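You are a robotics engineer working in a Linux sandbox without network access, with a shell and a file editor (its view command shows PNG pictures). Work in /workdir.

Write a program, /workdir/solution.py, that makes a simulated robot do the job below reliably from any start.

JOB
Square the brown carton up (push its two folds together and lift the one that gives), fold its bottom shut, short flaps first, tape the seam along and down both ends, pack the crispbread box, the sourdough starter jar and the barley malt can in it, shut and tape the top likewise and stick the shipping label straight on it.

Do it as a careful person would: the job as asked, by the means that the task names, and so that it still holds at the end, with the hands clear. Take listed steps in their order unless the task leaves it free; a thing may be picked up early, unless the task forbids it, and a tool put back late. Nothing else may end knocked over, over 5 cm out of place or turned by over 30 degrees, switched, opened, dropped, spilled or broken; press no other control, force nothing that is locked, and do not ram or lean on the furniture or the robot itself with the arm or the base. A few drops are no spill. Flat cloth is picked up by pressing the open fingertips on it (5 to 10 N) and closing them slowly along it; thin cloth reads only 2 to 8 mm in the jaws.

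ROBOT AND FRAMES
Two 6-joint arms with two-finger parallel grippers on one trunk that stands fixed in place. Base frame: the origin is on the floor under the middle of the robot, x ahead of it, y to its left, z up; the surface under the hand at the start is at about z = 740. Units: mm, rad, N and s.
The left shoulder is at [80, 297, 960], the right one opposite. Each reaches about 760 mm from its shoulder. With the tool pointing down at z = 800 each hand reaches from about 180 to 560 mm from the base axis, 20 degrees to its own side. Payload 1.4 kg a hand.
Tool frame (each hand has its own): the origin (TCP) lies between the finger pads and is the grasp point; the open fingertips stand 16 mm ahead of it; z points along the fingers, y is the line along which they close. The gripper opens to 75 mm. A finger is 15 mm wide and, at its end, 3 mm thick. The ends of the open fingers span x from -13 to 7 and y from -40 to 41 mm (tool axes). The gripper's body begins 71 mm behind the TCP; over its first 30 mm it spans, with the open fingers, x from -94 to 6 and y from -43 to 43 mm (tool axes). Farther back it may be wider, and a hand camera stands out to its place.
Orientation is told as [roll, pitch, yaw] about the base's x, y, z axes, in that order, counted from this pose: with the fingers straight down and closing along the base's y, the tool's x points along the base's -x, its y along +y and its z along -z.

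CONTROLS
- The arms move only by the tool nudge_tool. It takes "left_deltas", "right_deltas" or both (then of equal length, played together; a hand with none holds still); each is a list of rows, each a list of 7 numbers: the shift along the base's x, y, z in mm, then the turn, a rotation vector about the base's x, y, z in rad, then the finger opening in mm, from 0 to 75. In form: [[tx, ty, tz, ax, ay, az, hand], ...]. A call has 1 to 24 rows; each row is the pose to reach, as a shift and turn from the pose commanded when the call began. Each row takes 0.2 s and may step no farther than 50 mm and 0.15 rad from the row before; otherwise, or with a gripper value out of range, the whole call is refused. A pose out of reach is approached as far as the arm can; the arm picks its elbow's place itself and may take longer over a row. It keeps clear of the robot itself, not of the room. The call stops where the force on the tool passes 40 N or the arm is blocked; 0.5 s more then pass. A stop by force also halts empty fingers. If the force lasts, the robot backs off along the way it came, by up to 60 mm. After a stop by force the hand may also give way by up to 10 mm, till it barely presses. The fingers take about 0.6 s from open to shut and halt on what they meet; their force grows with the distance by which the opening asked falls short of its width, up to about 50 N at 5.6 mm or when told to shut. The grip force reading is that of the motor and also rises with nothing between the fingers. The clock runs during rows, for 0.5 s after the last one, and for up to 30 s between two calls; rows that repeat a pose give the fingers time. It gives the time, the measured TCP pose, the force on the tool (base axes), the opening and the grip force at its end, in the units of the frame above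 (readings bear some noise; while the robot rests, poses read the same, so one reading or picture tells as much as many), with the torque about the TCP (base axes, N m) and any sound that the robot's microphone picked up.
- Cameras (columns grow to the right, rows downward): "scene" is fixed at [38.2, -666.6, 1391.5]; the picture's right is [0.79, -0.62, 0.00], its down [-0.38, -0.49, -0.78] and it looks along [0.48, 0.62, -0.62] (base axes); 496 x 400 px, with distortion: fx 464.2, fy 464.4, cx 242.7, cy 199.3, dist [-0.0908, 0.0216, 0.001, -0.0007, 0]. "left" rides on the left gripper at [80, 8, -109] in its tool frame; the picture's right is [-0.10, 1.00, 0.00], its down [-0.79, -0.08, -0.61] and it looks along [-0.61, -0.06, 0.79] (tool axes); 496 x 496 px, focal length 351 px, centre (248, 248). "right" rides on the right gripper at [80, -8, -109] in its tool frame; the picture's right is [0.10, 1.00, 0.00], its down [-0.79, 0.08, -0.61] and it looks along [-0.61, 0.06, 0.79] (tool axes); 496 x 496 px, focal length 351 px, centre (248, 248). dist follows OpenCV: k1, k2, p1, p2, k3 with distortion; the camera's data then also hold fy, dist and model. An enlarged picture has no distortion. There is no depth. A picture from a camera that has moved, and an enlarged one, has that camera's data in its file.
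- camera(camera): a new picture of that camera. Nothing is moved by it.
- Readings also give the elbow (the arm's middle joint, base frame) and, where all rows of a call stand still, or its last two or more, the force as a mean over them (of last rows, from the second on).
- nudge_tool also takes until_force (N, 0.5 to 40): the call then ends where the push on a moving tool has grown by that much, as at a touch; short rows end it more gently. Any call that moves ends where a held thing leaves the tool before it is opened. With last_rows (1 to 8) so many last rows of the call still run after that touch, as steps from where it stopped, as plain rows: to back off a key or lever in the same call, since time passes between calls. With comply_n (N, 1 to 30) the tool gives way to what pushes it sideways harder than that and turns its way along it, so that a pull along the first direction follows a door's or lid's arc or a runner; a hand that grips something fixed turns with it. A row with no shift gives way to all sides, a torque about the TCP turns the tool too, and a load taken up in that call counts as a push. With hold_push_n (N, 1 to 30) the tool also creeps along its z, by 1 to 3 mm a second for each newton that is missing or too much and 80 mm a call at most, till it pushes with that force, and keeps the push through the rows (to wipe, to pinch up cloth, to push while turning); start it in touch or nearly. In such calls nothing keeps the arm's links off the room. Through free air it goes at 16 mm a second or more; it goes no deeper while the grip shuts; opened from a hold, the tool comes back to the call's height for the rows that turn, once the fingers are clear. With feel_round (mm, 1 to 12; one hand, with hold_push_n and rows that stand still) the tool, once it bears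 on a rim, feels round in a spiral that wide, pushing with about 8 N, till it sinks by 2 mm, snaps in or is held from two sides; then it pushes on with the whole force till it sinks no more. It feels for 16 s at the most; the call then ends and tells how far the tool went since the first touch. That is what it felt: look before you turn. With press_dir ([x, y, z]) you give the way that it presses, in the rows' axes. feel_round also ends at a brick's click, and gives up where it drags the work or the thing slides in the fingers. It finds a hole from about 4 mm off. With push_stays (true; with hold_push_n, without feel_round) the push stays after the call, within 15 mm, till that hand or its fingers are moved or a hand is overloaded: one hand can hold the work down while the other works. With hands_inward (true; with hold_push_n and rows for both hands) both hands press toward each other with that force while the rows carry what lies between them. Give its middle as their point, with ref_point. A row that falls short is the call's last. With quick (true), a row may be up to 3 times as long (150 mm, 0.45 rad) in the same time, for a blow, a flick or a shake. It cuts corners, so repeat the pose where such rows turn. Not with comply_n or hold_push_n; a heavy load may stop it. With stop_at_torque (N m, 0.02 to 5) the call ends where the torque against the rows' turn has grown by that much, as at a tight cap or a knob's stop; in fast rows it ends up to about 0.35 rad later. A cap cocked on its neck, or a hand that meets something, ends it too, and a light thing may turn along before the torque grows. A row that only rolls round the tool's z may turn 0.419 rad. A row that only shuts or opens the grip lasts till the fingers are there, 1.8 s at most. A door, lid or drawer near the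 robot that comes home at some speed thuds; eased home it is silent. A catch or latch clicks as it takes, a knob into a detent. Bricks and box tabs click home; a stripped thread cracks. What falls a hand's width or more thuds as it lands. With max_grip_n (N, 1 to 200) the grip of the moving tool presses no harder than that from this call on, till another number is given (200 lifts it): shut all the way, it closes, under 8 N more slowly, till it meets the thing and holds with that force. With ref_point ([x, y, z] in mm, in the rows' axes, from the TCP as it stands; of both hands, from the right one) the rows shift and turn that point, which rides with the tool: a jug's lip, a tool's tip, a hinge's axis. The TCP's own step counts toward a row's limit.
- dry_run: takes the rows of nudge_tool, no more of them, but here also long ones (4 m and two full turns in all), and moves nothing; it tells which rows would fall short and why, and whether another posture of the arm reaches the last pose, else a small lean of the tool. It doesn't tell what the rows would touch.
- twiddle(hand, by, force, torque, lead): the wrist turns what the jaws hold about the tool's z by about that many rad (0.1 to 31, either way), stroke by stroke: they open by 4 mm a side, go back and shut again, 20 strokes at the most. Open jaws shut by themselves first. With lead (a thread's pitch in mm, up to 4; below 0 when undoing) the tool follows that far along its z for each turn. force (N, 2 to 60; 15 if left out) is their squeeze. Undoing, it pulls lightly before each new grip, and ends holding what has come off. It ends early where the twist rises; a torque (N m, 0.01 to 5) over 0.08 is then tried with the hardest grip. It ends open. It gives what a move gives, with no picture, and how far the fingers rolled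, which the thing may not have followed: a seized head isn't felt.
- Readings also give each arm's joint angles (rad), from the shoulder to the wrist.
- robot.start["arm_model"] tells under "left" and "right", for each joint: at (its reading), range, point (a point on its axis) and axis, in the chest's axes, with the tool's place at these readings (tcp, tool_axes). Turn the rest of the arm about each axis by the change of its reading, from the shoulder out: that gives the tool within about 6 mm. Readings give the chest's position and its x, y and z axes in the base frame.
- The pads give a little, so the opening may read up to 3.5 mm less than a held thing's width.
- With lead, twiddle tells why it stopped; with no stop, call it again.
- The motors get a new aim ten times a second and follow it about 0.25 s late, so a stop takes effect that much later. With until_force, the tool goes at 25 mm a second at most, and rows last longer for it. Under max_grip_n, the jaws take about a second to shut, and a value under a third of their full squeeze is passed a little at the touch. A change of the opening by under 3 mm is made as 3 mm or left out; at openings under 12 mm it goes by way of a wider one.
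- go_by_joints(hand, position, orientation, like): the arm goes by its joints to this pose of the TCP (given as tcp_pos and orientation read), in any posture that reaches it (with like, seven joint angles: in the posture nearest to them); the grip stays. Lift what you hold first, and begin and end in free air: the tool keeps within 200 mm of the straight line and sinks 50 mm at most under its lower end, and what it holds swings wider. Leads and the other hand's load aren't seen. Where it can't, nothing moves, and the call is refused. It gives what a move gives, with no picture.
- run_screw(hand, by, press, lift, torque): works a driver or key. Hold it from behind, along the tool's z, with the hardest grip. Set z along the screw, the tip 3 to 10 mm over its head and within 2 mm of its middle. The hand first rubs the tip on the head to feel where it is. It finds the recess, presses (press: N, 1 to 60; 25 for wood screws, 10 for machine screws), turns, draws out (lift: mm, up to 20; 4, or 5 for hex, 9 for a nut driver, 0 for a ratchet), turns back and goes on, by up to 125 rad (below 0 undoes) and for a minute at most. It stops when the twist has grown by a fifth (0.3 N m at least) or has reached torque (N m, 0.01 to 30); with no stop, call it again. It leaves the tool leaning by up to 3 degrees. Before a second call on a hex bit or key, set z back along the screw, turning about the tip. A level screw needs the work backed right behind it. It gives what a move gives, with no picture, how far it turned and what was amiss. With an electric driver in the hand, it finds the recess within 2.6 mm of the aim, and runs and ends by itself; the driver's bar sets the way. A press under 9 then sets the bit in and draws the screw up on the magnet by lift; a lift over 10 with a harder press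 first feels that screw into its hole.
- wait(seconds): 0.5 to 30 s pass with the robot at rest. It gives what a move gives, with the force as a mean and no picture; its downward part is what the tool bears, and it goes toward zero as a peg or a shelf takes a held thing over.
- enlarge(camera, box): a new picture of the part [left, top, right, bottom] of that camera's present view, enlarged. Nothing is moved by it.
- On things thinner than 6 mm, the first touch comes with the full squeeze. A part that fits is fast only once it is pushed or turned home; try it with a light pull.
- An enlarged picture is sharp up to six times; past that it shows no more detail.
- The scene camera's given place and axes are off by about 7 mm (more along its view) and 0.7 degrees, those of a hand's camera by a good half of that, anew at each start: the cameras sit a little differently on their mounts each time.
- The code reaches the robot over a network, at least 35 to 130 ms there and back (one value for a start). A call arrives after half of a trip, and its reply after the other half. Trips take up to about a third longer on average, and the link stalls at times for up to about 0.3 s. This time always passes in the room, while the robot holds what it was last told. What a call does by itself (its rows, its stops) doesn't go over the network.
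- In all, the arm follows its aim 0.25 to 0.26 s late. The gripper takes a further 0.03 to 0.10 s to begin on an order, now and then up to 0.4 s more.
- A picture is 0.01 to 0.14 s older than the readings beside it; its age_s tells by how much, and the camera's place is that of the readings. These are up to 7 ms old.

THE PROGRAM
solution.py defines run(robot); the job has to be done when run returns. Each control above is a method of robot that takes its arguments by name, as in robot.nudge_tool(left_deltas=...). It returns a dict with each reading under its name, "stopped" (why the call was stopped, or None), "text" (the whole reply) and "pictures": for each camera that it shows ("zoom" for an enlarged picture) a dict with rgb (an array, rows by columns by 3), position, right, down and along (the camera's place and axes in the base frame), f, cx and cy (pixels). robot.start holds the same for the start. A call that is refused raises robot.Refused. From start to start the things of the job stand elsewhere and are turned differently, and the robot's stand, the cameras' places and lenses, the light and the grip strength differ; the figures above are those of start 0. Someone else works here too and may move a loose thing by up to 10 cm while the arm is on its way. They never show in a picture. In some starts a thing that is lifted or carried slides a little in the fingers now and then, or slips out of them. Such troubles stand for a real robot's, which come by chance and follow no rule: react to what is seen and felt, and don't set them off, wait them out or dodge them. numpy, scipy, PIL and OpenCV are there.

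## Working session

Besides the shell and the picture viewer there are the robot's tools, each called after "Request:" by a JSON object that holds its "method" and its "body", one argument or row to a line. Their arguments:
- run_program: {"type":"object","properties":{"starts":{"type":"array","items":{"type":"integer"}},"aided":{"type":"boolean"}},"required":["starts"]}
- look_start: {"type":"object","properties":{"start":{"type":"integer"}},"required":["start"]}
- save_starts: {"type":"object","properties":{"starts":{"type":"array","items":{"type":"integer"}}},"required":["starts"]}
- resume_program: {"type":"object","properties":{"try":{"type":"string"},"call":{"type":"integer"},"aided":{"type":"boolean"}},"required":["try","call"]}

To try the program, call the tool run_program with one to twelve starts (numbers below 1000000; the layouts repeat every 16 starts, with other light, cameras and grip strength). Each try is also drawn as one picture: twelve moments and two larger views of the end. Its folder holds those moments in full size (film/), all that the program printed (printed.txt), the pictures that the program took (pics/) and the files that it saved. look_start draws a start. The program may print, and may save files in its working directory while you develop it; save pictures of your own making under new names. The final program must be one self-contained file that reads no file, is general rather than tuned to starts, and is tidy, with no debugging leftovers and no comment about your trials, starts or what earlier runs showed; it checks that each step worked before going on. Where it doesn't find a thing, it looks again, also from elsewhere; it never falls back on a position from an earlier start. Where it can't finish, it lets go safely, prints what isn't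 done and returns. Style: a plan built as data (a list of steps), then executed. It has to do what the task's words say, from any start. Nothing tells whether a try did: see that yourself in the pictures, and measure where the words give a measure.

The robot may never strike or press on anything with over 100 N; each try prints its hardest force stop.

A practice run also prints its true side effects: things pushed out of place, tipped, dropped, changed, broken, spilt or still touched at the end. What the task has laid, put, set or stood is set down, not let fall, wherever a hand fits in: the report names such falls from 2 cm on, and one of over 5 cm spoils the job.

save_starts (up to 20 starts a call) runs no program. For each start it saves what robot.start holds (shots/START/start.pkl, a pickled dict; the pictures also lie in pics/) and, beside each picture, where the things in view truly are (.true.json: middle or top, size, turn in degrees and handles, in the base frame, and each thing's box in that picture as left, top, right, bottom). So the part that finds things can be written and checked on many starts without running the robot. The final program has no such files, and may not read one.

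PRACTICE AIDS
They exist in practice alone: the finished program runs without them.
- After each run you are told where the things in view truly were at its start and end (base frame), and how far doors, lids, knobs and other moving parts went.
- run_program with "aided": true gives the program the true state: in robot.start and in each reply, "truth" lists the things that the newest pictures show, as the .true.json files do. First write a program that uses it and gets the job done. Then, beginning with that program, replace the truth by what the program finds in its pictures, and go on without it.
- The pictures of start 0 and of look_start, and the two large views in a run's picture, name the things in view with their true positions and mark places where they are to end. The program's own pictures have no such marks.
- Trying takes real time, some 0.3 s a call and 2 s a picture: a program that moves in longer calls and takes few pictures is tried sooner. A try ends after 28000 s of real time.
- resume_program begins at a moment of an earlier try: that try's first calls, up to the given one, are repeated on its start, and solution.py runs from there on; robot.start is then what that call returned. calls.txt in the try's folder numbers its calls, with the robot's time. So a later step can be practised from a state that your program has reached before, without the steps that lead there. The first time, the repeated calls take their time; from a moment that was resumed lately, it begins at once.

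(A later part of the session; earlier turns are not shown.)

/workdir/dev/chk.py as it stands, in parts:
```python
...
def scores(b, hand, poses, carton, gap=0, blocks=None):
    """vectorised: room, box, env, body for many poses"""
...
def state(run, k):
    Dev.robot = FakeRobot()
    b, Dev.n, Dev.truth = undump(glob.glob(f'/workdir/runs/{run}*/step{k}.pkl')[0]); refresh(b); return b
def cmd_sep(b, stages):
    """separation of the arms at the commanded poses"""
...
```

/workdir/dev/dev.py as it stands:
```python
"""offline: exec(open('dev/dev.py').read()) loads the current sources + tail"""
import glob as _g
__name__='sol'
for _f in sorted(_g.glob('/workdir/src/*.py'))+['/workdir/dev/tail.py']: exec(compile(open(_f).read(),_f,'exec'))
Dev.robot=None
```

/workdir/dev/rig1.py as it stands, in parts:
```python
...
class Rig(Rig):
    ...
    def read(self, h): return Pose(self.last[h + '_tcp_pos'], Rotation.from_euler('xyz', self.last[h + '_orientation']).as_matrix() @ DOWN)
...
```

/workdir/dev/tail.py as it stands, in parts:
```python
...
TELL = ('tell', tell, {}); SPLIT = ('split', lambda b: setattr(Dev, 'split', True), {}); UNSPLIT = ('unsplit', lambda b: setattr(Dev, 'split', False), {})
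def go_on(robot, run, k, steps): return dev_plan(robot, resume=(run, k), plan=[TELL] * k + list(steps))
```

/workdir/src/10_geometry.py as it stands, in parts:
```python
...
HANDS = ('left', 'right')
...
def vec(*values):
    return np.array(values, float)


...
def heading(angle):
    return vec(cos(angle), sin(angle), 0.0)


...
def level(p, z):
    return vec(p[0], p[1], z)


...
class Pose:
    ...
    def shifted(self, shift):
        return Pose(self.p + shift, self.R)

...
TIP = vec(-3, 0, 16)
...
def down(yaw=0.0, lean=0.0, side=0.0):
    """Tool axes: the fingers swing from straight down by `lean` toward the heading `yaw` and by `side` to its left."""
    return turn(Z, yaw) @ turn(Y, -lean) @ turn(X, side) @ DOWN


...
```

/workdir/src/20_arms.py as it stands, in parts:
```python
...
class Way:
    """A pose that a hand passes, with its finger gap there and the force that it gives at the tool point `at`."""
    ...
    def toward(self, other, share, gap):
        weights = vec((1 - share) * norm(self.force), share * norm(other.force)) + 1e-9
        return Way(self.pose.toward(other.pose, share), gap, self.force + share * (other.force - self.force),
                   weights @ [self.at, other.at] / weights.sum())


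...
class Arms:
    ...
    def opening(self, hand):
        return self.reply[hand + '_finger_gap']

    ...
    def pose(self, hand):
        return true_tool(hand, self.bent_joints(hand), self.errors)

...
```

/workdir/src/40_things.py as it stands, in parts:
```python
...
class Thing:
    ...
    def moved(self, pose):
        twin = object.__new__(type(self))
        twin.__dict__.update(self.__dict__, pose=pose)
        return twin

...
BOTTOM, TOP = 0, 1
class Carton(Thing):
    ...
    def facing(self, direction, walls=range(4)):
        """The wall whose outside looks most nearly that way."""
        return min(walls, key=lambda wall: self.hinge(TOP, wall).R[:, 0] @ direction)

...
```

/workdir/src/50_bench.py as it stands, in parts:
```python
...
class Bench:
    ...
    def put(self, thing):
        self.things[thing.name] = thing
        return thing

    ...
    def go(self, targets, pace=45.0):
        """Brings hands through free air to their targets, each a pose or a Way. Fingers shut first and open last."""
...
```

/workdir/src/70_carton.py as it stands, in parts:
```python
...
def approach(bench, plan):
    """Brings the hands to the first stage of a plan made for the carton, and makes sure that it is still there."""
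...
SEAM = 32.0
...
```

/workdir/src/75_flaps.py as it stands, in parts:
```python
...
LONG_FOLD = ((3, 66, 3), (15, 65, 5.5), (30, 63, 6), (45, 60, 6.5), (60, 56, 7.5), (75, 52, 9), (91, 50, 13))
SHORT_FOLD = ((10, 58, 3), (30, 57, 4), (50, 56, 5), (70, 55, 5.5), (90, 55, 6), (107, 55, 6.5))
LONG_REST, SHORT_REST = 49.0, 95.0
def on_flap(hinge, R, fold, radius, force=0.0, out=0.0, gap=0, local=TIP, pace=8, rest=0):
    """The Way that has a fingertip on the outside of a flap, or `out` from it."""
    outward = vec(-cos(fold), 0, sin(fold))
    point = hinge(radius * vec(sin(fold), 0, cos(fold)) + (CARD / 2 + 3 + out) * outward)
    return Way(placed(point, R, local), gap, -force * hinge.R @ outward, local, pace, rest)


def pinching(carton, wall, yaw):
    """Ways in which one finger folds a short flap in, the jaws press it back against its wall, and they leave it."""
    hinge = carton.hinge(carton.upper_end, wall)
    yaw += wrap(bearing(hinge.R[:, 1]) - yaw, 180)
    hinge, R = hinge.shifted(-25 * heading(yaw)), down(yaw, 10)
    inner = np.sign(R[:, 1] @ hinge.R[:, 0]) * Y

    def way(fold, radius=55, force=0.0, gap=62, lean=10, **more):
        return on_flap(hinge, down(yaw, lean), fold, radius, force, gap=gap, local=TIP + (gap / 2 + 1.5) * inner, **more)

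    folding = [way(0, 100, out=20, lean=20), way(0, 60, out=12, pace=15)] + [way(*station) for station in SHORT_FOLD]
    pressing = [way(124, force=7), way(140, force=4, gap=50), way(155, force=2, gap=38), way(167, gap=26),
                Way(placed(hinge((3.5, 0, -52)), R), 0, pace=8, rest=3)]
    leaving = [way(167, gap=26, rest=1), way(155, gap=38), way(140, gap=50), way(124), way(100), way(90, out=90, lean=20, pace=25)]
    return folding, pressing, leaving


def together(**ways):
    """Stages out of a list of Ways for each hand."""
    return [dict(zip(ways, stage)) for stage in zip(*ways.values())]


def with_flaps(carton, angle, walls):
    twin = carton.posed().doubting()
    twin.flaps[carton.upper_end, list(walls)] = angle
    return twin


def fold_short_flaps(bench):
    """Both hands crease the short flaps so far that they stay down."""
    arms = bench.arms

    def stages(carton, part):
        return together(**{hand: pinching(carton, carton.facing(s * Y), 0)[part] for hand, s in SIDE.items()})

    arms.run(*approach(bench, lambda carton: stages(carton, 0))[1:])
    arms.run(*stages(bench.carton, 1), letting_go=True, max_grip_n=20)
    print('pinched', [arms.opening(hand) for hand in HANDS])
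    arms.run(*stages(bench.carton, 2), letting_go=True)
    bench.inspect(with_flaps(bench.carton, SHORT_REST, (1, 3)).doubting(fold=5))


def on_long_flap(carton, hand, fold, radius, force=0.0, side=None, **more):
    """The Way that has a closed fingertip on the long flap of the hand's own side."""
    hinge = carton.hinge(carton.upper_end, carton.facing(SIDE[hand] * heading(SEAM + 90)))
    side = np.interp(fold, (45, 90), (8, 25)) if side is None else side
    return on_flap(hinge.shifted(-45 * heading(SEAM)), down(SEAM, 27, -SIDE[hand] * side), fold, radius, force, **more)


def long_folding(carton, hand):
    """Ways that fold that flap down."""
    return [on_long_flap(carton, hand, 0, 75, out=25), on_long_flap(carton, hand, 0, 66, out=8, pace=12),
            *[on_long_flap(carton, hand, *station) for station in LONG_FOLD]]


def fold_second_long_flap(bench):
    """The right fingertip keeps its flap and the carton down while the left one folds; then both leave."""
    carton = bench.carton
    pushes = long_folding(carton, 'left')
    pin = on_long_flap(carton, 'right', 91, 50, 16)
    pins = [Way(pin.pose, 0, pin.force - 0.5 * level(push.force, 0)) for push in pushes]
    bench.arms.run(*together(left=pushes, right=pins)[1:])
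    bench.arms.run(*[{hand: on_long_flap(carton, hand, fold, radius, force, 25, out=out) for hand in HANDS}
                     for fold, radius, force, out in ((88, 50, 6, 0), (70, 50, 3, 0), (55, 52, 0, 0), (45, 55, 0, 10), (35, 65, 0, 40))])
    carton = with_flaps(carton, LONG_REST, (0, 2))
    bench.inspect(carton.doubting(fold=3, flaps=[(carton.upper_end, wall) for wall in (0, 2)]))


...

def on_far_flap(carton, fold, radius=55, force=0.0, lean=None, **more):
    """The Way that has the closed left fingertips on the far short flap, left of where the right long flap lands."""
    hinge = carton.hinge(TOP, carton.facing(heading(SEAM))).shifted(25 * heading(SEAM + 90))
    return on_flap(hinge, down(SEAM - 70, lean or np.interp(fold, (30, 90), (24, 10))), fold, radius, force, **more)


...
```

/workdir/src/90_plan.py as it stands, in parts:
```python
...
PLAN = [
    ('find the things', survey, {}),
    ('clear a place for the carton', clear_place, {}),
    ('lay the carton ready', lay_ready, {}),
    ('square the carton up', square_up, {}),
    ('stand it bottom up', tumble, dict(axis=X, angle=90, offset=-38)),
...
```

```bash
cd /workdir; cat > tmp/t1.py <<'E'
exec(open('/workdir/dev/chk.py').read())
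b = state('068_start4', 22); c0 = b.carton
res = []
for dyaw, lean, side, shift, gap in itertools.product((-90, -75, -60, -45), (12, 19, 26), (-8, 0, 8), (15, 25, 35), (40, 70)):
  worst = np.full(4, 99.0)
  for dx, dy in ((0, 0), (25, -15)):
    c = c0.moved(c0.pose.shifted(vec(dx, dy, 0)))
    near = pinching(c, c.facing(-heading(SEAM)), SEAM + 90)
    hinge = c.hinge(TOP, c.facing(heading(SEAM))).shifted(shift * heading(SEAM + 90))
    R = down(SEAM + dyaw, lean, side); loc = TIP - (gap / 2 + 1.5) * Y
    far = [on_flap(hinge, R, *s, gap=gap, local=loc) for s in SHORT_FOLD]
    pin = on_flap(hinge, R, 100, 55, 14, gap=gap, local=loc)
    st = together(right=near[0][2:], left=far)[3:] + [{'left': pin}] + together(right=near[2][-2:]) + together(right=long_folding(c, 'right')[4:-1:2])
    sep = min(cmd_sep(b, st))
    S = scores(b, "left", [w.pose for w in far[:4] + [pin]], with_flaps(c, 110, (1, 3)), gap).min(0)
    worst = np.minimum(worst, [sep, S[0] * 100, S[1], S[3]])
  res.append((min(worst[0], worst[1] + 5, 2 * worst[2] + 10).round(), (dyaw, lean, side, shift, gap), worst.round().tolist()))
for r in sorted(res, reverse=True)[:14]: print(r)
E
time python3 tmp/t1.py
```

```text
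(np.float64(27.0), (-90, 26, 8, 15, 70), [27.0, 37.0, 10.0, 99.0])
(np.float64(21.0), (-90, 19, 8, 35, 70), [26.0, 17.0, 5.0, 99.0])
(np.float64(17.0), (-75, 26, 8, 15, 70), [19.0, 50.0, 3.0, 99.0])
(np.float64(17.0), (-75, 19, 8, 25, 70), [17.0, 13.0, 5.0, 99.0])
(np.float64(17.0), (-90, 26, 0, 15, 40), [27.0, 12.0, 8.0, 99.0])
(np.float64(15.0), (-90, 26, 8, 15, 40), [15.0, 49.0, 10.0, 99.0])
(np.float64(15.0), (-90, 19, 8, 35, 40), [15.0, 34.0, 5.0, 99.0])
(np.float64(12.0), (-90, 26, 8, 25, 70), [28.0, 47.0, 1.0, 99.0])
(np.float64(12.0), (-90, 26, 8, 25, 40), [20.0, 57.0, 1.0, 99.0])
(np.float64(12.0), (-90, 26, 0, 25, 40), [28.0, 27.0, 1.0, 99.0])
(np.float64(11.0), (-45, 19, 0, 15, 40), [11.0, 8.0, 1.0, 80.0])
(np.float64(11.0), (-75, 19, 8, 35, 70), [24.0, 29.0, 0.0, 99.0])
(np.float64(10.0), (-75, 26, 0, 15, 40), [29.0, 39.0, 0.0, 99.0])
(np.float64(9.0), (-90, 19, 8, 25, 40), [9.0, 20.0, 13.0, 99.0])
real	0m11.357s
user	0m11.407s
sys	0m0.092s
```

```bash
cd /workdir; python3 - <<'E'
import re
p='src/75_flaps.py'; s=open(p).read()
s=s.replace("SHORT_FOLD = ((10, 58, 3), (30, 57, 4), (50, 56, 5), (70, 55, 5.5), (90, 55, 6), (107, 55, 6.5))","SHORT_FOLD = ((10, 58, 3), (30, 57, 4), (50, 56, 4.5), (70, 55, 5), (90, 55, 5.5), (107, 55, 5.5))")
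s=s.replace("pressing = [way(124, force=7), way(140, force=4, gap=50)","pressing = [way(124, force=5, gap=58), way(140, force=3.5, gap=48)")
s=s.replace("    print('pinched', [arms.opening(hand) for hand in HANDS])\n","    pinched = [arms.opening(hand) for hand in HANDS]\n")
i=s.index("def on_far_flap")
s=s[:i]+'''def on_far_flap(carton, fold, radius=55, force=0.0, lean=26, **more):
    """The Way that has a left fingertip on the far short flap, left of where the right long flap lands."""
    hinge = carton.hinge(TOP, carton.facing(heading(SEAM))).shifted(15 * heading(SEAM + 90))
    return on_flap(hinge, down(SEAM - 90, lean, 8), fold, radius, force, gap=70, local=TIP - 36.5 * Y, **more)


def fold_top_flaps(bench):
    """The goods leave room to crease only the near short flap; the left hand keeps the far one down for the long flap."""
    arms = bench.arms

    def near(carton):
        return pinching(carton, carton.facing(-heading(SEAM)), SEAM + 90)

    def folding(carton):
        far = [on_far_flap(carton, 0, 100, lean=35, out=20), on_far_flap(carton, 0, 60, out=12, pace=15)]
        return together(right=near(carton)[0], left=far + [on_far_flap(carton, *station) for station in SHORT_FOLD])

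    arms.run(*approach(bench, folding)[1:])
    carton = bench.carton
    arms.run({'left': on_far_flap(carton, 100, 55, 14)})
    arms.run(*together(right=near(carton)[1]), letting_go=True, max_grip_n=20)
    arms.run(*together(right=near(carton)[2]), letting_go=True)
    carton = bench.put(with_flaps(carton, 100, (1, 3)))
    ways = long_folding(carton, 'right')
    bench.go({'right': ways[0]})
    arms.run(*together(right=ways[1:-2]))
    arms.run({'left': on_far_flap(carton, 95)}, {'left': on_far_flap(carton, 90, 50, out=70, pace=20)})
    arms.run(*together(right=ways[-2:]))
    carton = bench.put(with_flaps(carton, 90, [carton.facing(heading(SEAM - 90))]))
    bench.go({'left': long_folding(carton, 'left')[0]})
    fold_second_long_flap(bench)
'''
open(p,'w').write(s)
E
cat > dev/exp.py <<'E'
def run(robot):
    go_on(robot, '068_start4', 22, [SPLIT, PLAN[16], TELL])
E
dev/build; cat dev/s; cat dev/build
```

```text
2082 lines
#!/bin/bash
# short log
W=220 /workdir/dev/l $1 | sed 's/ eR=\[[^]]*\]//; s/ex\[[^]]*\] //; s/ey\[  *-\?[01]  *-\?[01] *-\?100\] //; s/bbf=9[01]?\? fbf=9[01]?\? lbf=9[01]?\? //; s/rbf=9[01]?\? \?//; s/flaps \[\[.*\]\] //; s/bb=9[01]?\? //; s/fb=9[01]?\? //; s/lb=9[01]?\? //; s/rb=9[01]?\? //' | cut -c1-${W:-180}
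#!/usr/bin/env python3
"""build [final] : src/*.py (+ dev/tail.py + dev/exp.py) -> solution.py"""
import glob, sys
s=''.join(open(f).read() for f in sorted(glob.glob('/workdir/src/*.py')))
if 'final' not in sys.argv: s+=open('/workdir/dev/tail.py').read()+open('/workdir/dev/exp.py').read()
open('/workdir/solution.py','w').write(s); compile(s,'solution.py','exec'); print(s.count('\n'),'lines')
```

Request:
{"method": "resume_program", "body": {
  "try": "068_start4",
  "call": 323,
  "aided": true
}}

```text
start 4: the program ran to its end; ended at 648 s after 56 calls; force stops 0; side effects: none; picture: runs/069_start4/film.png
truly, at the start (base frame, mm): crispbread box middle [374.0, 374.0, 773.0], turned -178.0 degrees; brown carton inside top [400.0, 75.0, 818.0], turned -90.0 degrees; sourdough starter jar middle [333.0, -216.0, 776.0], turned -179.0 degrees; barley malt can middle [304.0, -420.0, 775.0], turned 76.0 degrees; shipping label middle [520.0, 345.0, 815.0], turned -90.0 degrees; brown carton back bottom flap middle [356.0, -75.0, 751.0], turned to 0.0 degrees (shut 90.0, open 0.0); brown carton front bottom flap middle [356.0, 75.0, 742.0], turned to 0.0 degrees (shut 90.0, open 0.0); brown carton back wall middle [445.0, -75.0, 751.0], turned to 178.0 degrees (shut 90.0, open 0.0); brown carton left bottom flap middle [360.0, 110.0, 748.0], turned to 0.0 degrees (shut 90.0, open 0.0); brown carton left wall middle [445.0, 110.0, 748.0], turned to 2.0 degrees (shut 90.0, open 0.0); brown carton back top flap middle [534.0, -75.0, 751.0], turned to 0.0 degrees (shut 90.0, open 0.0); brown carton left top flap middle [530.0, 110.0, 748.0], turned to 0.0 degrees (shut 90.0, open 0.0); brown carton front top flap middle [534.0, 75.0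, 742.0], turned to 0.0 degrees (shut 90.0, open 0.0); label feeder middle [546.0, 345.0, 777.0], turned -90.0 degrees; bakery door lever middle [139.0, 586.0, 1021.0], turned to -0.0 degrees (shut 0.0, open 40.0)
truly, at the end (base frame, mm): brown carton middle [416.0, 150.0, 792.0], turned 12.0 degrees; crispbread box middle [428.0, 74.0, 776.0], turned 103.0 degrees; barley malt can middle [486.0, 65.0, 782.0], turned 147.0 degrees; shipping label middle [520.0, 345.0, 815.0], turned -90.0 degrees; brown carton front top flap middle [416.0, 150.0, 881.0], turned to -0.7 degrees (shut 90.0, open 0.0); brown carton back top flap middle [454.0, 1.0, 881.0], turned to 1.2 degrees (shut 90.0, open 0.0); brown carton left top flap middle [363.0, 61.0, 837.0], turned to 93.0 degrees (shut 90.0, open 0.0); brown carton right top flap middle [508.0, 89.0, 841.0], turned to 86.8 degrees (shut 90.0, open 0.0); brown carton back wall middle [454.0, 1.0, 792.0], turned to 92.6 degrees (shut 90.0, open 0.0); brown carton left wall middle [326.0, 52.0, 792.0], turned to 87.4 degrees (shut 90.0, open 0.0); label feeder middle [546.0, 345.0, 777.0], turned -90.0 degrees; red tape gun middle [585.0, -338.0, 769.0], turned 8.0 degrees; carton leaflet middle [824.0, 0.0, 873.0], turned -90.0 degrees
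truly, parts that move: brown carton back bottom flap turns from 90 (shut) to 0 (open) degrees: 0 at the start, 0 to 90.1 on the way, 90 at the end; brown carton front bottom flap turns from 90 (shut) to 0 (open) degrees: 0 at the start, 0 to 90.2 on the way, 90 at the end; brown carton back wall turns from 90 (shut) to 0 (open) degrees: 178 at the start, 92.6 to 178 on the way, 92.6 at the end; brown carton left bottom flap turns from 90 (shut) to 0 (open) degrees: 0 at the start, 0 to 89.9 on the way, 89.7 at the end; brown carton left wall turns from 90 (shut) to 0 (open) degrees: 2 at the start, 2 to 87.4 on the way, 87.4 at the end; brown carton back top flap turns from 90 (shut) to 0 (open) degrees: 0 at the start, -1.1 to 12.2 on the way, 1.2 at the end; brown carton left top flap turns from 90 (shut) to 0 (open) degrees: 0 at the start, 0 to 172 on the way, 93 at the end; brown carton front top flap turns from 90 (shut) to 0 (open) degrees: 0 at the start, -0.8 to 0 on the way, -0.7 at the end
```

```bash
cd /workdir; dev/s | cut -c1-150
```

```text
#### 069_start4
== step 22 after call 323 clock 566.5 real 0 split
== step 23 after call 323 clock 566.5 real 0 fold the top flaps
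[324]  r tip=[271.9 -275.6 984.7] e=[-2.5 -1.0 -0.6] F=[1.3 1.1 0.6] gap=63.0
[325]  l tip=[588.8 144.4 943.3] e=[-0.2 -0.3 -0.3] F=[-7.0 0.9 -2.1] gap=70.2
[325]  r tip=[325.7 -77.5 939.7] e=[-0.4 -1.8 0.2] F=[-3.4 -3.7 -1.3] gap=63.0
[328] see carton [453.4 36.6 792.5] yaw 31.8 fold 88 | err [0.8 -1.6 0.5] 0.2deg fold 87 m=0.92 moved 1
[329]  r tip=[327.6 -71.2 899.5] e=[-3.5 -0.8 -0.0] F=[0.7 -1.0 2.0] gap=63.0
[329]  l tip=[584.8 137.9 902.7] e=[1.1 -0.6 -1.4] F=[-8.3 2.2 -2.3] gap=70.2
[329]  true [452.5 38.3 792.0] yaw 31.9 fold 87 
[330]  r tip=[350.8 -56.5 898.5] e=[0.8 1.6 1.2] F=[-8.6 -5.4 -1.9] gap=62.7
[330]  l tip=[562.6 128.1 899.1] e=[-2.5 1.7 -2.7] F=[10.2 0.3 0.8] gap=69.9
[330]  true [452.5 38.3 792.0] yaw 31.9 fold 87 ltf=10 rtf=13
[331]  r tip=[364.5 -47.3 893.8] e=[-1.1 0.3 2.6] F=[-9.3 -6.2 1.2] gap=62.7
[331]  l tip=[553.7 122.0 897.2] e=[3.9 6.0 1.5] F=[11.3 0.4 1.9] gap=69.9
[331]  true [452.5 38.3 792.0] yaw 31.9 fold 87 ltf=26 rtf=22
[332]  r tip=[379.9 -37.0 879.0] e=[1.3 1.9 -0.0] F=[-7.5 -4.2 2.2] gap=63.0
[332]  l tip=[539.7 112.2 886.5] e=[2.8 4.9 2.8] F=[7.4 0.4 4.1] gap=69.9
[332]  true [452.5 38.3 792.0] yaw 31.9 fold 87 ltf=50 rtf=45
[333]  r tip=[389.4 -30.8 860.5] e=[2.3 2.5 -2.2] F=[-8.4 -3.7 2.1] gap=63.0
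[333]  l tip=[528.7 105.3 865.1] e=[0.4 3.7 -2.1] F=[7.8 -0.4 3.2] gap=69.9
[333]  true [452.5 38.3 792.0] yaw 31.9 fold 87 ltf=72 rtf=74
[334]  r tip=[392.2 -29.6 839.7] e=[1.2 1.0 -4.5] F=[-0.3 1.9 4.6] gap=63.3
[334]  l tip=[526.6 104.4 846.9] e=[2.3 5.5 -1.8] F=[1.7 0.1 6.5] gap=70.2
[334]  true [452.5 38.3 792.0] yaw 31.9 fold 87 ltf=93 rtf=94
[335]  r tip=[388.7 -32.8 821.1] e=[-1.4 -1.6 -6.8] F=[0.2 2.1 4.4] gap=63.3
[335]  l tip=[528.0 106.6 836.8] e=[2.8 7.0 4.4] F=[0.0 0.7 11.1] gap=70.2
[335]  true [452.5 38.3 792.0] yaw 31.9 fold 87 ltf=113 rtf=106
[336]  l tip=[529.2 106.5 838.3] e=[4.7 7.3 -0.8] F=[-0.9 -0.4 9.7] gap=70.2
[337]  r tip=[381.6 -39.3 805.9] e=[-5.2 -5.8 -6.7] F=[2.2 2.5 3.1] gap=59.4
[337]  true [452.5 38.3 792.0] yaw 31.9 fold 87 ltf=134 rtf=106
[338]  r tip=[376.0 -43.5 796.9] e=[-7.1 -7.5 -3.5] F=[2.4 0.9 4.8] gap=48.0
[338]  true [452.5 38.3 792.0] yaw 31.9 fold 87 ltf=151 rtf=106
[339]  r tip=[377.3 -41.5 794.5] e=[-0.8 -2.3 2.9] F=[6.5 3.3 0.1] gap=38.4
[339]  true [452.5 38.3 792.0] yaw 31.9 fold 87 ltf=154 rtf=106
[340]  r tip=[381.9 -38.1 794.5] e=[7.0 3.3 7.5] F=[5.3 4.3 1.1] gap=24.3
[340]  true [452.5 38.3 792.0] yaw 31.9 fold 87 ltf=156 rtf=106
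[341]  r tip=[376.9 -41.5 794.3] e=[1.5 -0.4 6.8] F=[-2.9 -3.2 0.7] gap=9.3
[341]  true [453.5 38.3 792.0] yaw 31.9 fold 87 ltf=172 rtf=106
[342]  r tip=[397.8 -30.0 934.6] e=[6.4 0.5 0.5] F=[-5.6 -2.8 -2.3] gap=62.4
[343]  r tip=[391.8 -31.6 934.3] e=[0.8 -1.1 0.1] F=[-3.1 -0.2 0.1] gap=0.0
[344]  r tip=[470.5 -73.6 916.2] e=[-3.0 2.6 -1.9] F=[-0.2 -0.1 1.7] gap=0.0
[345]  r tip=[463.4 -61.4 910.2] e=[-1.1 0.4 1.1] F=[5.4 2.3 1.2] gap=0.0
[345]  true [453.5 38.3 792.0] yaw 31.9 fold 87 ltf=93 rtf=106
[346]  r tip=[456.6 -49.6 909.7] e=[-1.9 2.3 0.4] F=[8.1 0.0 2.0] gap=0.0
[346]  true [453.5 39.3 792.0] yaw 31.9 fold 87 bbf=90 btf=5 fbf=90 lbf=90 ltf=93 rtf=106
[347]  r tip=[442.6 -34.0 908.1] e=[-8.4 6.3 0.9] F=[6.8 -1.0 3.7] gap=0.0
[347]  true [448.4 47.9 792.0] yaw 26.8 fold 87 bbf=90 btf=10 fbf=90 lbf=90 ltf=93 rtf=106
[348]  r tip=[436.2 -27.7 901.2] e=[-6.9 -0.1 1.2] F=[3.5 -4.0 3.8] gap=0.0
[348]  true [445.4 52.5 792.0] yaw 24.3 fold 87 bbf=90 btf=12 fbf=90 lbf=90 ltf=93 rtf=106
[349]  r tip=[429.5 -26.7 880.1] e=[-7.4 -8.5 -8.4] F=[2.3 -5.7 5.1] gap=0.0
[349]  true [442.1 58.7 792.0] yaw 20.4 fold 87 bbf=90 btf=9 fbf=90 lbf=90 ltf=93 rtf=106
[350]  r tip=[424.7 -28.5 860.7] e=[-8.6 -15.7 -13.8] F=[3.1 -4.2 4.0] gap=0.0
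[350]  true [441.4 61.2 792.0] yaw 19.3 fold 87 bbf=90 btf=6 fbf=90 lbf=90 ltf=93 rtf=106
[352]  l tip=[532.6 96.9 922.0] e=[4.1 -4.4 2.9] F=[0.1 -1.7 -3.3] gap=70.2
[353]  r tip=[406.2 -24.5 831.9] e=[-24.6 -14.2 -28.2] F=[-0.8 -1.6 3.1] gap=0.0
[353]  true [436.6 75.3 792.0] yaw 12.1 fold 87 bbf=90 btf=3 fbf=90 lbf=90 ltf=93 rtf=89
[354]  r tip=[406.4 -39.6 801.7] e=[-24.0 -29.2 -43.5] F=[0.2 -0.6 2.8] gap=0.0
[354]  true [436.6 75.3 792.0] yaw 12.1 fold 87 ltf=93 rtf=87
[355]  l tip=[529.1 99.0 924.6] e=[0.7 -2.4 5.7] F=[0.4 -0.6 -2.4] gap=0.0
[357]  l tip=[356.1 105.0 916.6] e=[-0.7 3.0 -1.6] F=[1.9 0.5 2.2] gap=0.0
[358]  l tip=[366.5 90.8 908.4] e=[0.7 3.3 -0.7] F=[-2.0 4.3 -0.4] gap=0.0
[358]  r tip=[399.6 -44.5 788.8] e=[-30.3 -34.0 -56.2] F=[0.4 0.1 1.6] gap=0.0
[358]  true [436.6 75.3 792.0] yaw 12.1 fold 87 ltf=93 rtf=87
[359]  l tip=[378.0 73.2 913.6] e=[5.9 -4.3 4.1] F=[-2.7 3.6 -1.3] gap=0.0
[359]  r tip=[396.2 -44.6 787.2] e=[-33.6 -34.0 -57.7] F=[0.0 0.7 2.1] gap=0.0
[359]  true [436.6 75.3 792.0] yaw 12.1 fold 87 ltf=93 rtf=87
[360]  l tip=[391.6 50.7 914.9] e=[11.9 -14.7 7.3] F=[-2.5 4.8 -1.2] gap=0.0
[360]  r tip=[395.6 -44.2 787.3] e=[-34.3 -33.5 -57.6] F=[1.5 -0.2 1.9] gap=0.0
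[360]  true [436.6 75.3 792.0] yaw 12.1 fold 87 ltf=93 rtf=87
[361]  l tip=[405.0 31.5 905.6] e=[17.2 -20.8 5.0] F=[-3.7 4.7 -1.3] gap=0.0
[361]  r tip=[395.1 -43.7 787.3] e=[-34.7 -33.1 -57.6] F=[0.0 0.3 1.4] gap=0.0
[361]  true [436.6 75.3 792.0] yaw 12.1 fold 87 ltf=93 rtf=87
[362]  l tip=[404.9 25.7 885.9] e=[11.2 -16.9 -3.3] F=[-2.9 5.2 -0.7] gap=0.0
[362]  r tip=[394.8 -44.0 786.6] e=[-34.9 -33.5 -58.3] F=[-1.1 0.1 0.9] gap=0.0
[362]  true [436.6 75.3 792.0] yaw 12.1 fold 87 ltf=93 rtf=87
[363]  l tip=[387.0 32.0 855.8] e=[-9.2 -5.2 -19.0] F=[4.2 -4.4 -0.3] gap=0.0
[363]  r tip=[394.9 -44.7 786.5] e=[-34.9 -34.1 -58.4] F=[-0.5 0.4 2.3] gap=0.0
[363]  true [436.6 75.3 792.0] yaw 12.1 fold 87 ltf=93 rtf=87
[364]  l tip=[378.3 40.4 836.9] e=[-19.0 5.1 -23.4] F=[2.8 -3.8 1.1] gap=0.0
[364]  r tip=[395.8 -45.5 786.3] e=[-34.0 -34.9 -58.6] F=[0.1 0.3 2.2] gap=0.0
[364]  true [436.3 75.4 792.0] yaw 11.5 fold 87 ltf=106 rtf=87
[366]  l tip=[358.7 68.8 802.2] e=[-38.2 33.0 -43.1] F=[4.1 -2.7 0.4] gap=0.0
[366]  r tip=[396.0 -46.5 785.7] e=[-33.9 -35.8 -59.2] F=[-0.2 -0.3 1.0] gap=0.0
[366]  true [436.3 75.4 792.0] yaw 11.5 fold 87 ltf=152 rtf=87
[368]  l tip=[372.8 58.6 820.2] e=[-24.6 23.2 -28.2] F=[-0.7 0.2 -2.0] gap=0.0
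[368]  r tip=[416.3 -28.9 819.6] e=[-14.6 -19.0 -28.8] F=[0.4 0.3 -2.4] gap=0.0
[368]  true [434.6 75.3 792.0] yaw 12.1 fold 87 ltf=127 rtf=87
[369]  l tip=[383.6 45.4 851.9] e=[-12.1 7.1 -12.1] F=[-0.5 -0.1 -2.5] gap=0.0
[369]  r tip=[428.2 -14.4 855.9] e=[-5.4 -1.7 -8.5] F=[1.0 2.4 -2.6] gap=0.0
[369]  true [434.6 75.3 792.0] yaw 12.1 fold 87 ltf=94 rtf=87
[370]  l tip=[388.0 41.9 875.7] e=[-5.4 -0.6 -1.0] F=[-0.3 -0.4 -2.6] gap=0.0
[370]  r tip=[438.7 -16.7 879.5] e=[1.7 0.3 2.6] F=[-1.0 0.5 -3.7] gap=0.0
[370]  true [434.6 75.3 792.0] yaw 12.1 fold 87 ltf=93 rtf=87
[371]  l tip=[386.5 48.9 894.0] e=[-1.0 -3.3 1.5] F=[2.6 -3.5 -0.3] gap=0.0
[371]  r tip=[442.7 -27.0 892.2] e=[-0.3 -0.1 -0.3] F=[0.1 0.6 -3.3] gap=0.0
[371]  true [434.6 75.3 792.0] yaw 12.1 fold 87 ltf=93 rtf=87
[372]  l tip=[373.8 73.0 923.7] e=[0.8 -2.9 1.5] F=[3.2 -3.7 0.2] gap=0.0
[372]  r tip=[457.5 -51.5 920.4] e=[-0.1 -1.0 -1.7] F=[-6.5 -1.7 -1.7] gap=0.0
[372]  true [434.6 75.3 792.0] yaw 12.1 fold 87 ltf=93 rtf=87
[373]  l tip=[398.5 109.8 955.4] e=[-0.8 -0.5 -0.7] F=[-5.7 2.6 -3.6] gap=75.0
[373]  r tip=[396.4 -68.1 938.5] e=[1.3 -1.6 0.7] F=[4.7 1.7 2.0] gap=75.0
[376] see carton [436.7 73.6 792.5] yaw 11.8 fold 88 | err [2.1 -1.6 0.5] 0.3deg fold 87 lt=93 rt=87 m=0.54 moved 41
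== step 24 after call 376 clock 646.4 real 106 tell
    crispbread box [-8.4 2.2 28.0] [428.0, 74.0, 776.0] y103.0 t0
    sourdough starter jar [70.2 46.0 35.0] [496.0, 133.0, 783.0] y-111.0 t0
    barley malt can [46.5 -18.5 34.0] [486.0, 65.0, 782.0] y147.0 t0
[376]  true [434.6 75.3 792.0] yaw 12.1 fold 87 ltf=93 rtf=87
== step 25 after call 379 clock 646.4 real 109 END
```

```bash
cd /workdir; ls runs/069_start4 | head -30; rm -f tmp/a.png; python3 -c "
import cv2,glob
f=sorted(glob.glob('runs/069_start4/see*.jpg'))[-1]; cv2.imwrite('tmp/a.png',cv2.resize(cv2.imread(f),None,fx=1.2,fy=1.2))"
```

```text
calls.txt
film
film.png
log.txt
pics
printed.txt
see328.jpg
see376.jpg
see379.jpg
solution.py
step22.pkl
step23.pkl
step24.pkl
step25.pkl
```

View /workdir/tmp/a.png

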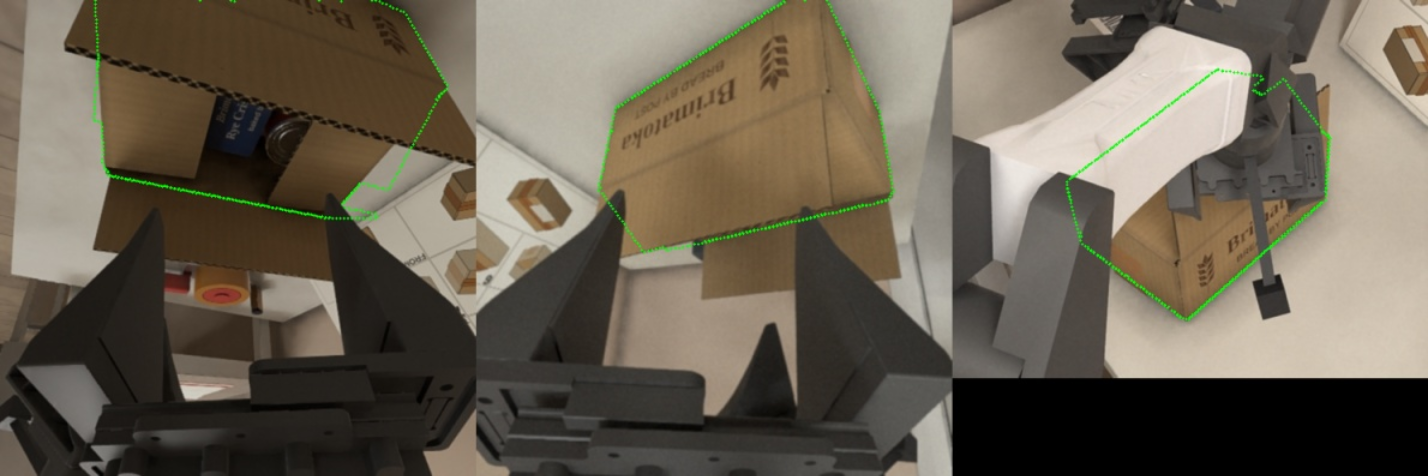

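```bash
cd /workdir; cat > tmp/t1.py <<'E'
exec(open('/workdir/dev/chk.py').read())
b = state('068_start4', 22); c = b.carton
res = []
pin = on_far_flap(c, 100, 55, 24)
wall = c.facing(-heading(SEAM + 90))
for dyaw, lean, side, shift in itertools.product((-60, -40, -20, 0, 20), (15, 27, 40), (0, 8, 16, 25), (-45, -20, 0, 20)):
    hinge = c.hinge(TOP, wall).shifted(shift * heading(SEAM))
    ways = [on_flap(hinge, down(SEAM + dyaw, lean, np.interp(s[0], (45, 90), (side, 25))), *s) for s in LONG_FOLD[:5]]
    sep = min(cmd_sep(b, [{'left': pin}] + together(right=ways)))
    S = np.array([scores(b, 'right', [w.pose], with_flaps(with_flaps(c, 100, (1, 3)), s[0], [wall]))[0] for w, s in zip(ways, LONG_FOLD)]).min(0)
    res.append((min(sep, S[0] * 100 + 5, 3 * S[1] + 15).round(), (dyaw, lean, side, shift), sep, S.round(2).tolist()))
for sh in (-45, -20, 0, 20):
    for r in [r for r in sorted(res, reverse=True) if r[1][3] == sh][:4]: print(r)
print([r for r in res if r[1][:3] == (0, 27, 8)])
E
time python3 tmp/t1.py
```

```text
Traceback (most recent call last):
  File "/workdir/tmp/t1.py", line 11, in <module>
    res.append((min(sep, S[0] * 100 + 5, 3 * S[1] + 15).round(), (dyaw, lean, side, shift), sep, S.round(2).tolist()))
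                ^^^^^^^^^^^^^^^^^^^^^^^^^^^^^^^^^^^^^^^^^^^^^
AttributeError: 'int' object has no attribute 'round'

real	0m0.657s
user	0m0.777s
sys	0m0.025s
```

```bash
cd /workdir; sed -i 's/min(sep, S\[0\] \* 100 + 5, 3 \* S\[1\] + 15).round()/int(min(sep, S[0] * 100 + 5, 3 * S[1] + 15))/' tmp/t1.py; python3 tmp/t1.py
```

```text
(35, (20, 40, 25, -45), 89, [0.76, 6.91, 143.04, 153.57])
(34, (20, 27, 25, -45), 68, [0.38, 6.61, 143.49, 131.87])
(33, (0, 15, 25, -45), 54, [0.36, 6.18, 143.77, 104.24])
(32, (0, 27, 25, -45), 80, [0.75, 5.86, 143.49, 153.12])
(35, (20, 40, 25, -20), 66, [0.71, 6.82, 143.04, 150.96])
(32, (0, 27, 25, -20), 57, [0.69, 5.78, 143.49, 150.08])
(32, (-20, 15, 25, -20), 52, [0.58, 5.72, 143.77, 123.0])
(31, (20, 27, 25, -20), 45, [0.27, 6.53, 143.49, 124.64])
(35, (20, 40, 25, 0), 50, [0.65, 6.75, 143.04, 148.08])
(32, (0, 27, 25, 0), 40, [0.63, 5.72, 143.49, 145.21])
(31, (-20, 15, 25, 0), 38, [0.5, 5.67, 143.77, 111.78])
(30, (20, 40, 16, 0), 51, [0.85, 5.07, 143.16, 158.12])
(35, (20, 40, 25, 20), 36, [0.54, 6.69, 143.04, 144.08])
(30, (20, 40, 16, 20), 36, [0.78, 5.01, 143.16, 155.56])
(29, (0, 40, 25, 20), 37, [0.98, 4.7, 143.04, 165.73])
(28, (-40, 15, 25, 20), 33, [0.67, 4.65, 143.77, 144.98])
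[(24, (0, 27, 8, -45), 60, [0.82, 3.33, 143.73, 156.63]), (24, (0, 27, 8, -20), 44, [0.76, 3.29, 143.73, 153.94]), (24, (0, 27, 8, 0), 31, [0.71, 3.25, 143.73, 150.23]), (13, (0, 27, 8, 20), 13, [0.6, 3.22, 143.73, 139.78])]
```

```bash
cd /workdir; python3 - <<'E'
p='src/75_flaps.py'; s=open(p).read()
s=s.replace("on_flap(hinge.shifted(-45 * heading(SEAM)), down","on_flap(hinge, down")
s=s.replace('''def fold_second_long_flap(bench):
    """The right fingertip keeps its flap and the carton down while the left one folds; then both leave."""
    carton = bench.carton
    pushes = long_folding(carton, 'left')
    pin = on_long_flap(carton, 'right', 91, 50, 16)
    pins = [Way(pin.pose, 0, pin.force - 0.5 * level(push.force, 0)) for push in pushes]
    bench.arms.run(*together(left=pushes, right=pins)[1:])
''','''def bracing(pin, pushes):
    """Ways in which a fingertip that pins the carton down also takes up a share of the other hand's pushes."""
    return [Way(pin.pose, pin.gap, pin.force - 0.5 * level(push.force, 0), pin.at) for push in pushes]


def fold_second_long_flap(bench):
    """The right fingertip keeps its flap and the carton down while the left one folds; then both leave."""
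    carton = bench.carton
    pushes = long_folding(carton, 'left')
    bench.arms.run(*together(left=pushes, right=bracing(on_long_flap(carton, 'right', 91, 50, 16), pushes))[1:])
''')
s=s.replace("    arms.run({'left': on_far_flap(carton, 100, 55, 14)})\n","    pin = on_far_flap(carton, 100, 55, 22)\n    arms.run({'left': pin})\n")
s=s.replace("    arms.run(*together(right=ways[1:-2]))\n","    arms.run(*together(right=ways, left=bracing(pin, ways))[1:-2])\n")
open(p,'w').write(s)
E
dev/build
```

```text
2086 lines
```

Request:
{"method": "resume_program", "body": {
  "try": "068_start4",
  "call": 323,
  "aided": true
}}

```text
start 4: the program ran to its end; ended at 615 s after 33 calls; force stops 1, the hardest at 40 N; side effects: pk carton back top is still touched; picture: runs/070_start4/film.png
truly, at the start (base frame, mm): crispbread box middle [374.0, 374.0, 773.0], turned -178.0 degrees; brown carton inside top [400.0, 75.0, 818.0], turned -90.0 degrees; sourdough starter jar middle [333.0, -216.0, 776.0], turned -179.0 degrees; barley malt can middle [304.0, -420.0, 775.0], turned 76.0 degrees; shipping label middle [520.0, 345.0, 815.0], turned -90.0 degrees; brown carton back bottom flap middle [356.0, -75.0, 751.0], turned to 0.0 degrees (shut 90.0, open 0.0); brown carton front bottom flap middle [356.0, 75.0, 742.0], turned to 0.0 degrees (shut 90.0, open 0.0); brown carton back wall middle [445.0, -75.0, 751.0], turned to 178.0 degrees (shut 90.0, open 0.0); brown carton left bottom flap middle [360.0, 110.0, 748.0], turned to 0.0 degrees (shut 90.0, open 0.0); brown carton left wall middle [445.0, 110.0, 748.0], turned to 2.0 degrees (shut 90.0, open 0.0); brown carton back top flap middle [534.0, -75.0, 751.0], turned to 0.0 degrees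 (shut 90.0, open 0.0); brown carton left top flap middle [530.0, 110.0, 748.0], turned to 0.0 degrees (shut 90.0, open 0.0); brown carton front top flap middle [534.0, 75.0, 742.0], turned to 0.0 degrees (shut 90.0, open 0.0); label feeder middle [546.0, 345.0, 777.0], turned -90.0 degrees; bakery door lever middle [139.0, 586.0, 1021.0], turned to -0.0 degrees (shut 0.0, open 40.0)
truly, at the end (base frame, mm): brown carton middle [407.0, 110.0, 792.0], turned 30.0 degrees; crispbread box middle [441.0, 41.0, 776.0], turned 121.0 degrees; sourdough starter jar middle [488.0, 119.0, 783.0], turned -93.0 degrees; barley malt can middle [500.0, 51.0, 782.0], turned 165.0 degrees; shipping label middle [520.0, 345.0, 815.0], turned -90.0 degrees; brown carton back top flap middle [470.0, 13.0, 843.0], turned to 90.2 degrees (shut 90.0, open 0.0); brown carton left top flap middle [383.0, 9.0, 837.0], turned to 92.8 degrees (shut 90.0, open 0.0); brown carton back wall middle [489.0, -20.0, 792.0], turned to 92.6 degrees (shut 90.0, open 0.0); brown carton right top flap middle [513.0, 81.0, 839.0], turned to 89.9 degrees (shut 90.0, open 0.0); brown carton front top flap middle [407.0, 110.0, 881.0], turned to -0.5 degrees (shut 90.0, open 0.0); brown carton left wall middle [351.0, -11.0, 792.0], turned to 87.4 degrees (shut 90.0, open 0.0); brown carton left bottom flap middle [383.0, 9.0, 745.0], turned to 89.7 degrees (shut 90.0, open 0.0); brown carton right wall middle [545.0, 101.0, 792.0], turned to 87.4 degrees (shut 90.0, open 0.0); label feeder middle [546.0, 345.0, 777.0], turned -90.0 degrees; carton leaflet middle [824.0, 0.0, 873.0], turned -90.0 degrees; red tape gun middle [585.0, -338.0, 769.0], turned 8.0 degrees
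truly, parts that move: brown carton back bottom flap turns from 90 (shut) to 0 (open) degrees: 0 at the start, 0 to 90.1 on the way, 90.1 at the end; brown carton front bottom flap turns from 90 (shut) to 0 (open) degrees: 0 at the start, 0 to 90.2 on the way, 90 at the end; brown carton back wall turns from 90 (shut) to 0 (open) degrees: 178 at the start, 92.6 to 178 on the way, 92.6 at the end; brown carton left bottom flap turns from 90 (shut) to 0 (open) degrees: 0 at the start, 0 to 89.9 on the way, 89.7 at the end; brown carton left wall turns from 90 (shut) to 0 (open) degrees: 2 at the start, 2 to 87.4 on the way, 87.4 at the end; brown carton back top flap turns from 90 (shut) to 0 (open) degrees: 0 at the start, -1.1 to 90.2 on the way, 90.2 at the end; brown carton left top flap turns from 90 (shut) to 0 (open) degrees: 0 at the start, 0 to 172 on the way, 92.8 at the end; brown carton front top flap turns from 90 (shut) to 0 (open) degrees: 0 at the start, -0.6 to 0 on the way, -0.5 at the end
```

```bash
cd /workdir; dev/s | cut -c1-150 | sed -n '/^\[33[6-9]/,$p'
```

```text
[337]  l tip=[529.2 106.9 838.4] e=[4.6 7.4 -0.7] F=[-3.1 -1.5 16.2] gap=70.2
[338]  r tip=[381.1 -39.0 805.7] e=[-5.6 -5.5 -6.9] F=[0.7 1.5 3.3] gap=59.4
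[338]  true [452.5 38.3 792.0] yaw 31.9 fold 87 ltf=134 rtf=106
[339]  r tip=[376.2 -42.6 797.2] e=[-6.9 -6.6 -3.2] F=[2.4 2.1 3.7] gap=48.0
[339]  true [452.5 38.3 792.0] yaw 31.9 fold 87 ltf=150 rtf=106
[340]  r tip=[377.9 -40.5 793.7] e=[-0.3 -1.3 2.1] F=[6.1 3.9 1.3] gap=38.4
[340]  true [452.5 38.3 792.0] yaw 31.9 fold 87 ltf=153 rtf=106
[341]  r tip=[381.9 -37.7 794.1] e=[6.9 3.6 7.2] F=[5.8 3.6 0.3] gap=24.3
[341]  true [452.5 38.3 792.0] yaw 31.9 fold 87 ltf=156 rtf=106
[342]  r tip=[376.5 -41.3 793.5] e=[1.0 -0.3 6.1] F=[-3.9 -4.7 -0.9] gap=9.3
[342]  true [453.5 38.3 792.0] yaw 31.9 fold 87 ltf=172 rtf=106
[343]  r tip=[396.0 -30.2 933.6] e=[4.7 0.3 -0.5] F=[-6.1 -2.2 -2.0] gap=62.4
[344]  r tip=[391.2 -31.3 935.5] e=[0.2 -0.8 1.2] F=[-2.3 -1.5 0.1] gap=0.0
[345]  r tip=[509.5 -51.2 914.1] e=[-2.1 1.0 -4.0] F=[1.3 -0.1 2.5] gap=0.0
[346]  r tip=[500.5 -38.6 908.0] e=[-2.1 -0.7 -1.1] F=[8.0 2.5 1.1] gap=0.0
[346]  l tip=[529.5 107.6 838.6] e=[4.9 7.9 -0.4] F=[-1.0 -1.0 14.4] gap=70.2
[346]  true [453.5 38.3 792.0] yaw 31.9 fold 87 ltf=93 rtf=106
[347]  r tip=[493.1 -26.6 908.6] e=[-3.4 1.4 -0.7] F=[9.3 2.1 1.8] gap=0.0
[347]  l tip=[530.1 107.6 838.7] e=[5.4 7.8 -0.3] F=[-4.6 0.6 15.5] gap=70.2
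[347]  true [453.5 38.3 792.0] yaw 31.9 fold 87 bbf=90? btf=5 fbf=90 lbf=90 ltf=93 rtf=106
[348]  r tip=[487.6 -18.7 907.8] e=[-1.9 -2.0 0.7] F=[10.2 -1.8 3.4] gap=0.0
[348]  l tip=[530.3 107.8 838.7] e=[5.6 8.1 -0.3] F=[-3.2 0.2 15.6] gap=70.2
[348]  true [453.5 39.3 793.0] yaw 31.9 fold 87 bbf=90? btf=13 fbf=90 lbf=90 ltf=93 rtf=106
[349]  r tip=[482.6 -10.6 905.1] e=[0.9 -6.7 5.1] F=[7.8 -3.2 3.7] gap=0.0
[349]  l tip=[530.3 107.8 838.8] e=[5.6 8.0 -0.2] F=[-4.2 -0.1 16.1] gap=70.2
[349]  true [452.5 39.3 792.0] yaw 31.9 fold 87 bbf=90? btf=22 fbf=90 lbf=90 ltf=93 rtf=106
[350]  r tip=[474.3 3.4 894.3] e=[-1.2 -2.8 5.3] F=[4.2 -4.1 7.0] gap=0.0
[350]  l tip=[530.3 107.9 838.8] e=[5.7 8.2 -0.2] F=[-3.7 -0.7 15.7] gap=70.2
[350]  true [452.5 39.3 792.0] yaw 31.9 fold 87 bbf=90? btf=41 fbf=90 lbf=90 ltf=93 rtf=106
[351]  r tip=[464.7 19.4 870.0] e=[-6.8 7.2 -5.2] F=[1.5 -1.1 6.5] gap=0.0
[351]  l tip=[530.3 107.8 838.7] e=[5.7 8.1 -0.3] F=[-5.9 -1.0 15.5] gap=70.2
[351]  true [452.5 39.3 792.0] yaw 31.9 fold 87 bbf=90? btf=69 fbf=90 lbf=90 ltf=93 rtf=106
[354]  l tip=[520.4 134.4 879.2] e=[-7.2 30.9 -38.4] F=[0.7 1.9 -12.9] gap=69.9
[355]  r tip=[462.1 25.8 876.7] e=[-7.8 10.6 15.1] F=[-3.7 -2.5 13.7] gap=0.0
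[355]  true [448.3 49.7 792.0] yaw 28.6 fold 87 bbf=90? btf=63 fbf=90 lbf=90 ltf=93 rtf=89
  [356] >> stopped in row 2 (right hand): the force on the tool passed its limit at 40 N (the readings are from after the stop); the commanded pose is
Traceback (most recent call last):
  File "solution.py", line 2072, in dev_plan
    try: plan[k][1](bench, **plan[k][2])
         ~~~~~~~~~~^^^^^^^^^^^^^^^^^^^^^
  File "solution.py", line 1742, in fold_top_flaps
    arms.run(*together(right=ways[-2:]))
    ~~~~~~~~^^^^^^^^^^^^^^^^^^^^^^^^^^^^
  File "solution.py", line 2050, in run_stages
    for s in stages: _run(self, s, **k); show('', list(s)); box(true_of('tape gun') if 'left' in s and self.load['left'].weight > 4 else '')
                     ~~~~^^^^^^^^^^^^^^
  File "solution.py", line 459, in run
    raise Trouble(reply['stopped'].split(';')[0])
<run_path>.Trouble: stopped in row 2 (right hand): the force on the tool passed its limit at 40 N (the readings are from after the stop)
```

```bash
cd /workdir; cat > tmp/t1.py <<'E'
exec(open('/workdir/dev/chk.py').read())
b = state('068_start4', 22); c = b.carton
c = c.moved(c.pose.shifted(vec(15, -10, 0)))
wall = c.facing(-heading(SEAM + 90)); cc = with_flaps(with_flaps(c, 95, (1, 3)), 70, [wall])
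ways = long_folding(c, 'right')
print('right vs pin', cmd_sep(b, [{'left': on_far_flap(c, 100, 55, 22)}] + together(right=ways)))
for r in (ways[-3], ways[-2], ways[-1]):
  for along, left, up in ((0, 0, 70), (30, 0, 20), (60, 0, 30), (60, 20, 70), (40, 35, 75), (60, 50, 110), (0, 50, 110)):
    w = on_far_flap(c, 90); w2 = Way(w.pose.shifted(along * heading(SEAM) + left * heading(SEAM + 90) + up * Z), 70)
    path = [w.toward(w2, k / 4, 70) for k in range(5)]
    print((along, left, up), cmd_sep(b, [{'right': r}] + together(left=path)), scores(b, 'left', [p.pose for p in path[1:]], cc, 70).min(0).round(2))
E
python3 tmp/t1.py
```

```text
right vs pin [105, 88, 70, 51, 39, 31, 30, 40, 55]
(0, 0, 70) [-13, -20, -12, -4, 2] [  0.7  15.9 110.8 147.8]
(30, 0, 20) [-13, -7, -3, 2, 9] [  0.7  11.8  89.  154. ]
(60, 0, 30) [-13, -2, 9, 24, 40] [  0.5  12.3  70.5 147.3]
(60, 20, 70) [-13, -4, 13, 35, 49] [  0.5  17.5  97.6 141.5]
(40, 35, 75) [-13, -8, 8, 29, 50] [  0.6  14.3 107.9 146.1]
(60, 50, 110) [-13, -1, 28, 53, 71] [  0.4  15.3 109.7 135.7]
(0, 50, 110) [-13, -12, 13, 38, 56] [  0.6  15.3 121.1 144.5]
(0, 0, 70) [-9, 1, 11, 22, 26] [  0.7  15.9 110.8 147.8]
(30, 0, 20) [-9, -2, 5, 13, 22] [  0.7  11.8  89.  154. ]
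(60, 0, 30) [-9, 4, 20, 36, 48] [  0.5  12.3  70.5 147.3]
(60, 20, 70) [-9, 11, 34, 50, 62] [  0.5  17.5  97.6 141.5]
(40, 35, 75) [-9, 11, 34, 55, 67] [  0.6  14.3 107.9 146.1]
(60, 50, 110) [-9, 22, 54, 72, 96] [  0.4  15.3 109.7 135.7]
(0, 50, 110) [-9, 16, 41, 63, 80] [  0.6  15.3 121.1 144.5]
(0, 0, 70) [33, 42, 50, 54, 58] [  0.7  15.9 110.8 147.8]
(30, 0, 20) [33, 38, 45, 51, 55] [  0.7  11.8  89.  154. ]
(60, 0, 30) [33, 43, 55, 60, 67] [  0.5  12.3  70.5 147.3]
(60, 20, 70) [33, 52, 65, 78, 93] [  0.5  17.5  97.6 141.5]
(40, 35, 75) [33, 53, 71, 85, 102] [  0.6  14.3 107.9 146.1]
(60, 50, 110) [33, 63, 84, 108, 136] [  0.4  15.3 109.7 135.7]
(0, 50, 110) [33, 57, 76, 93, 108] [  0.6  15.3 121.1 144.5]
```

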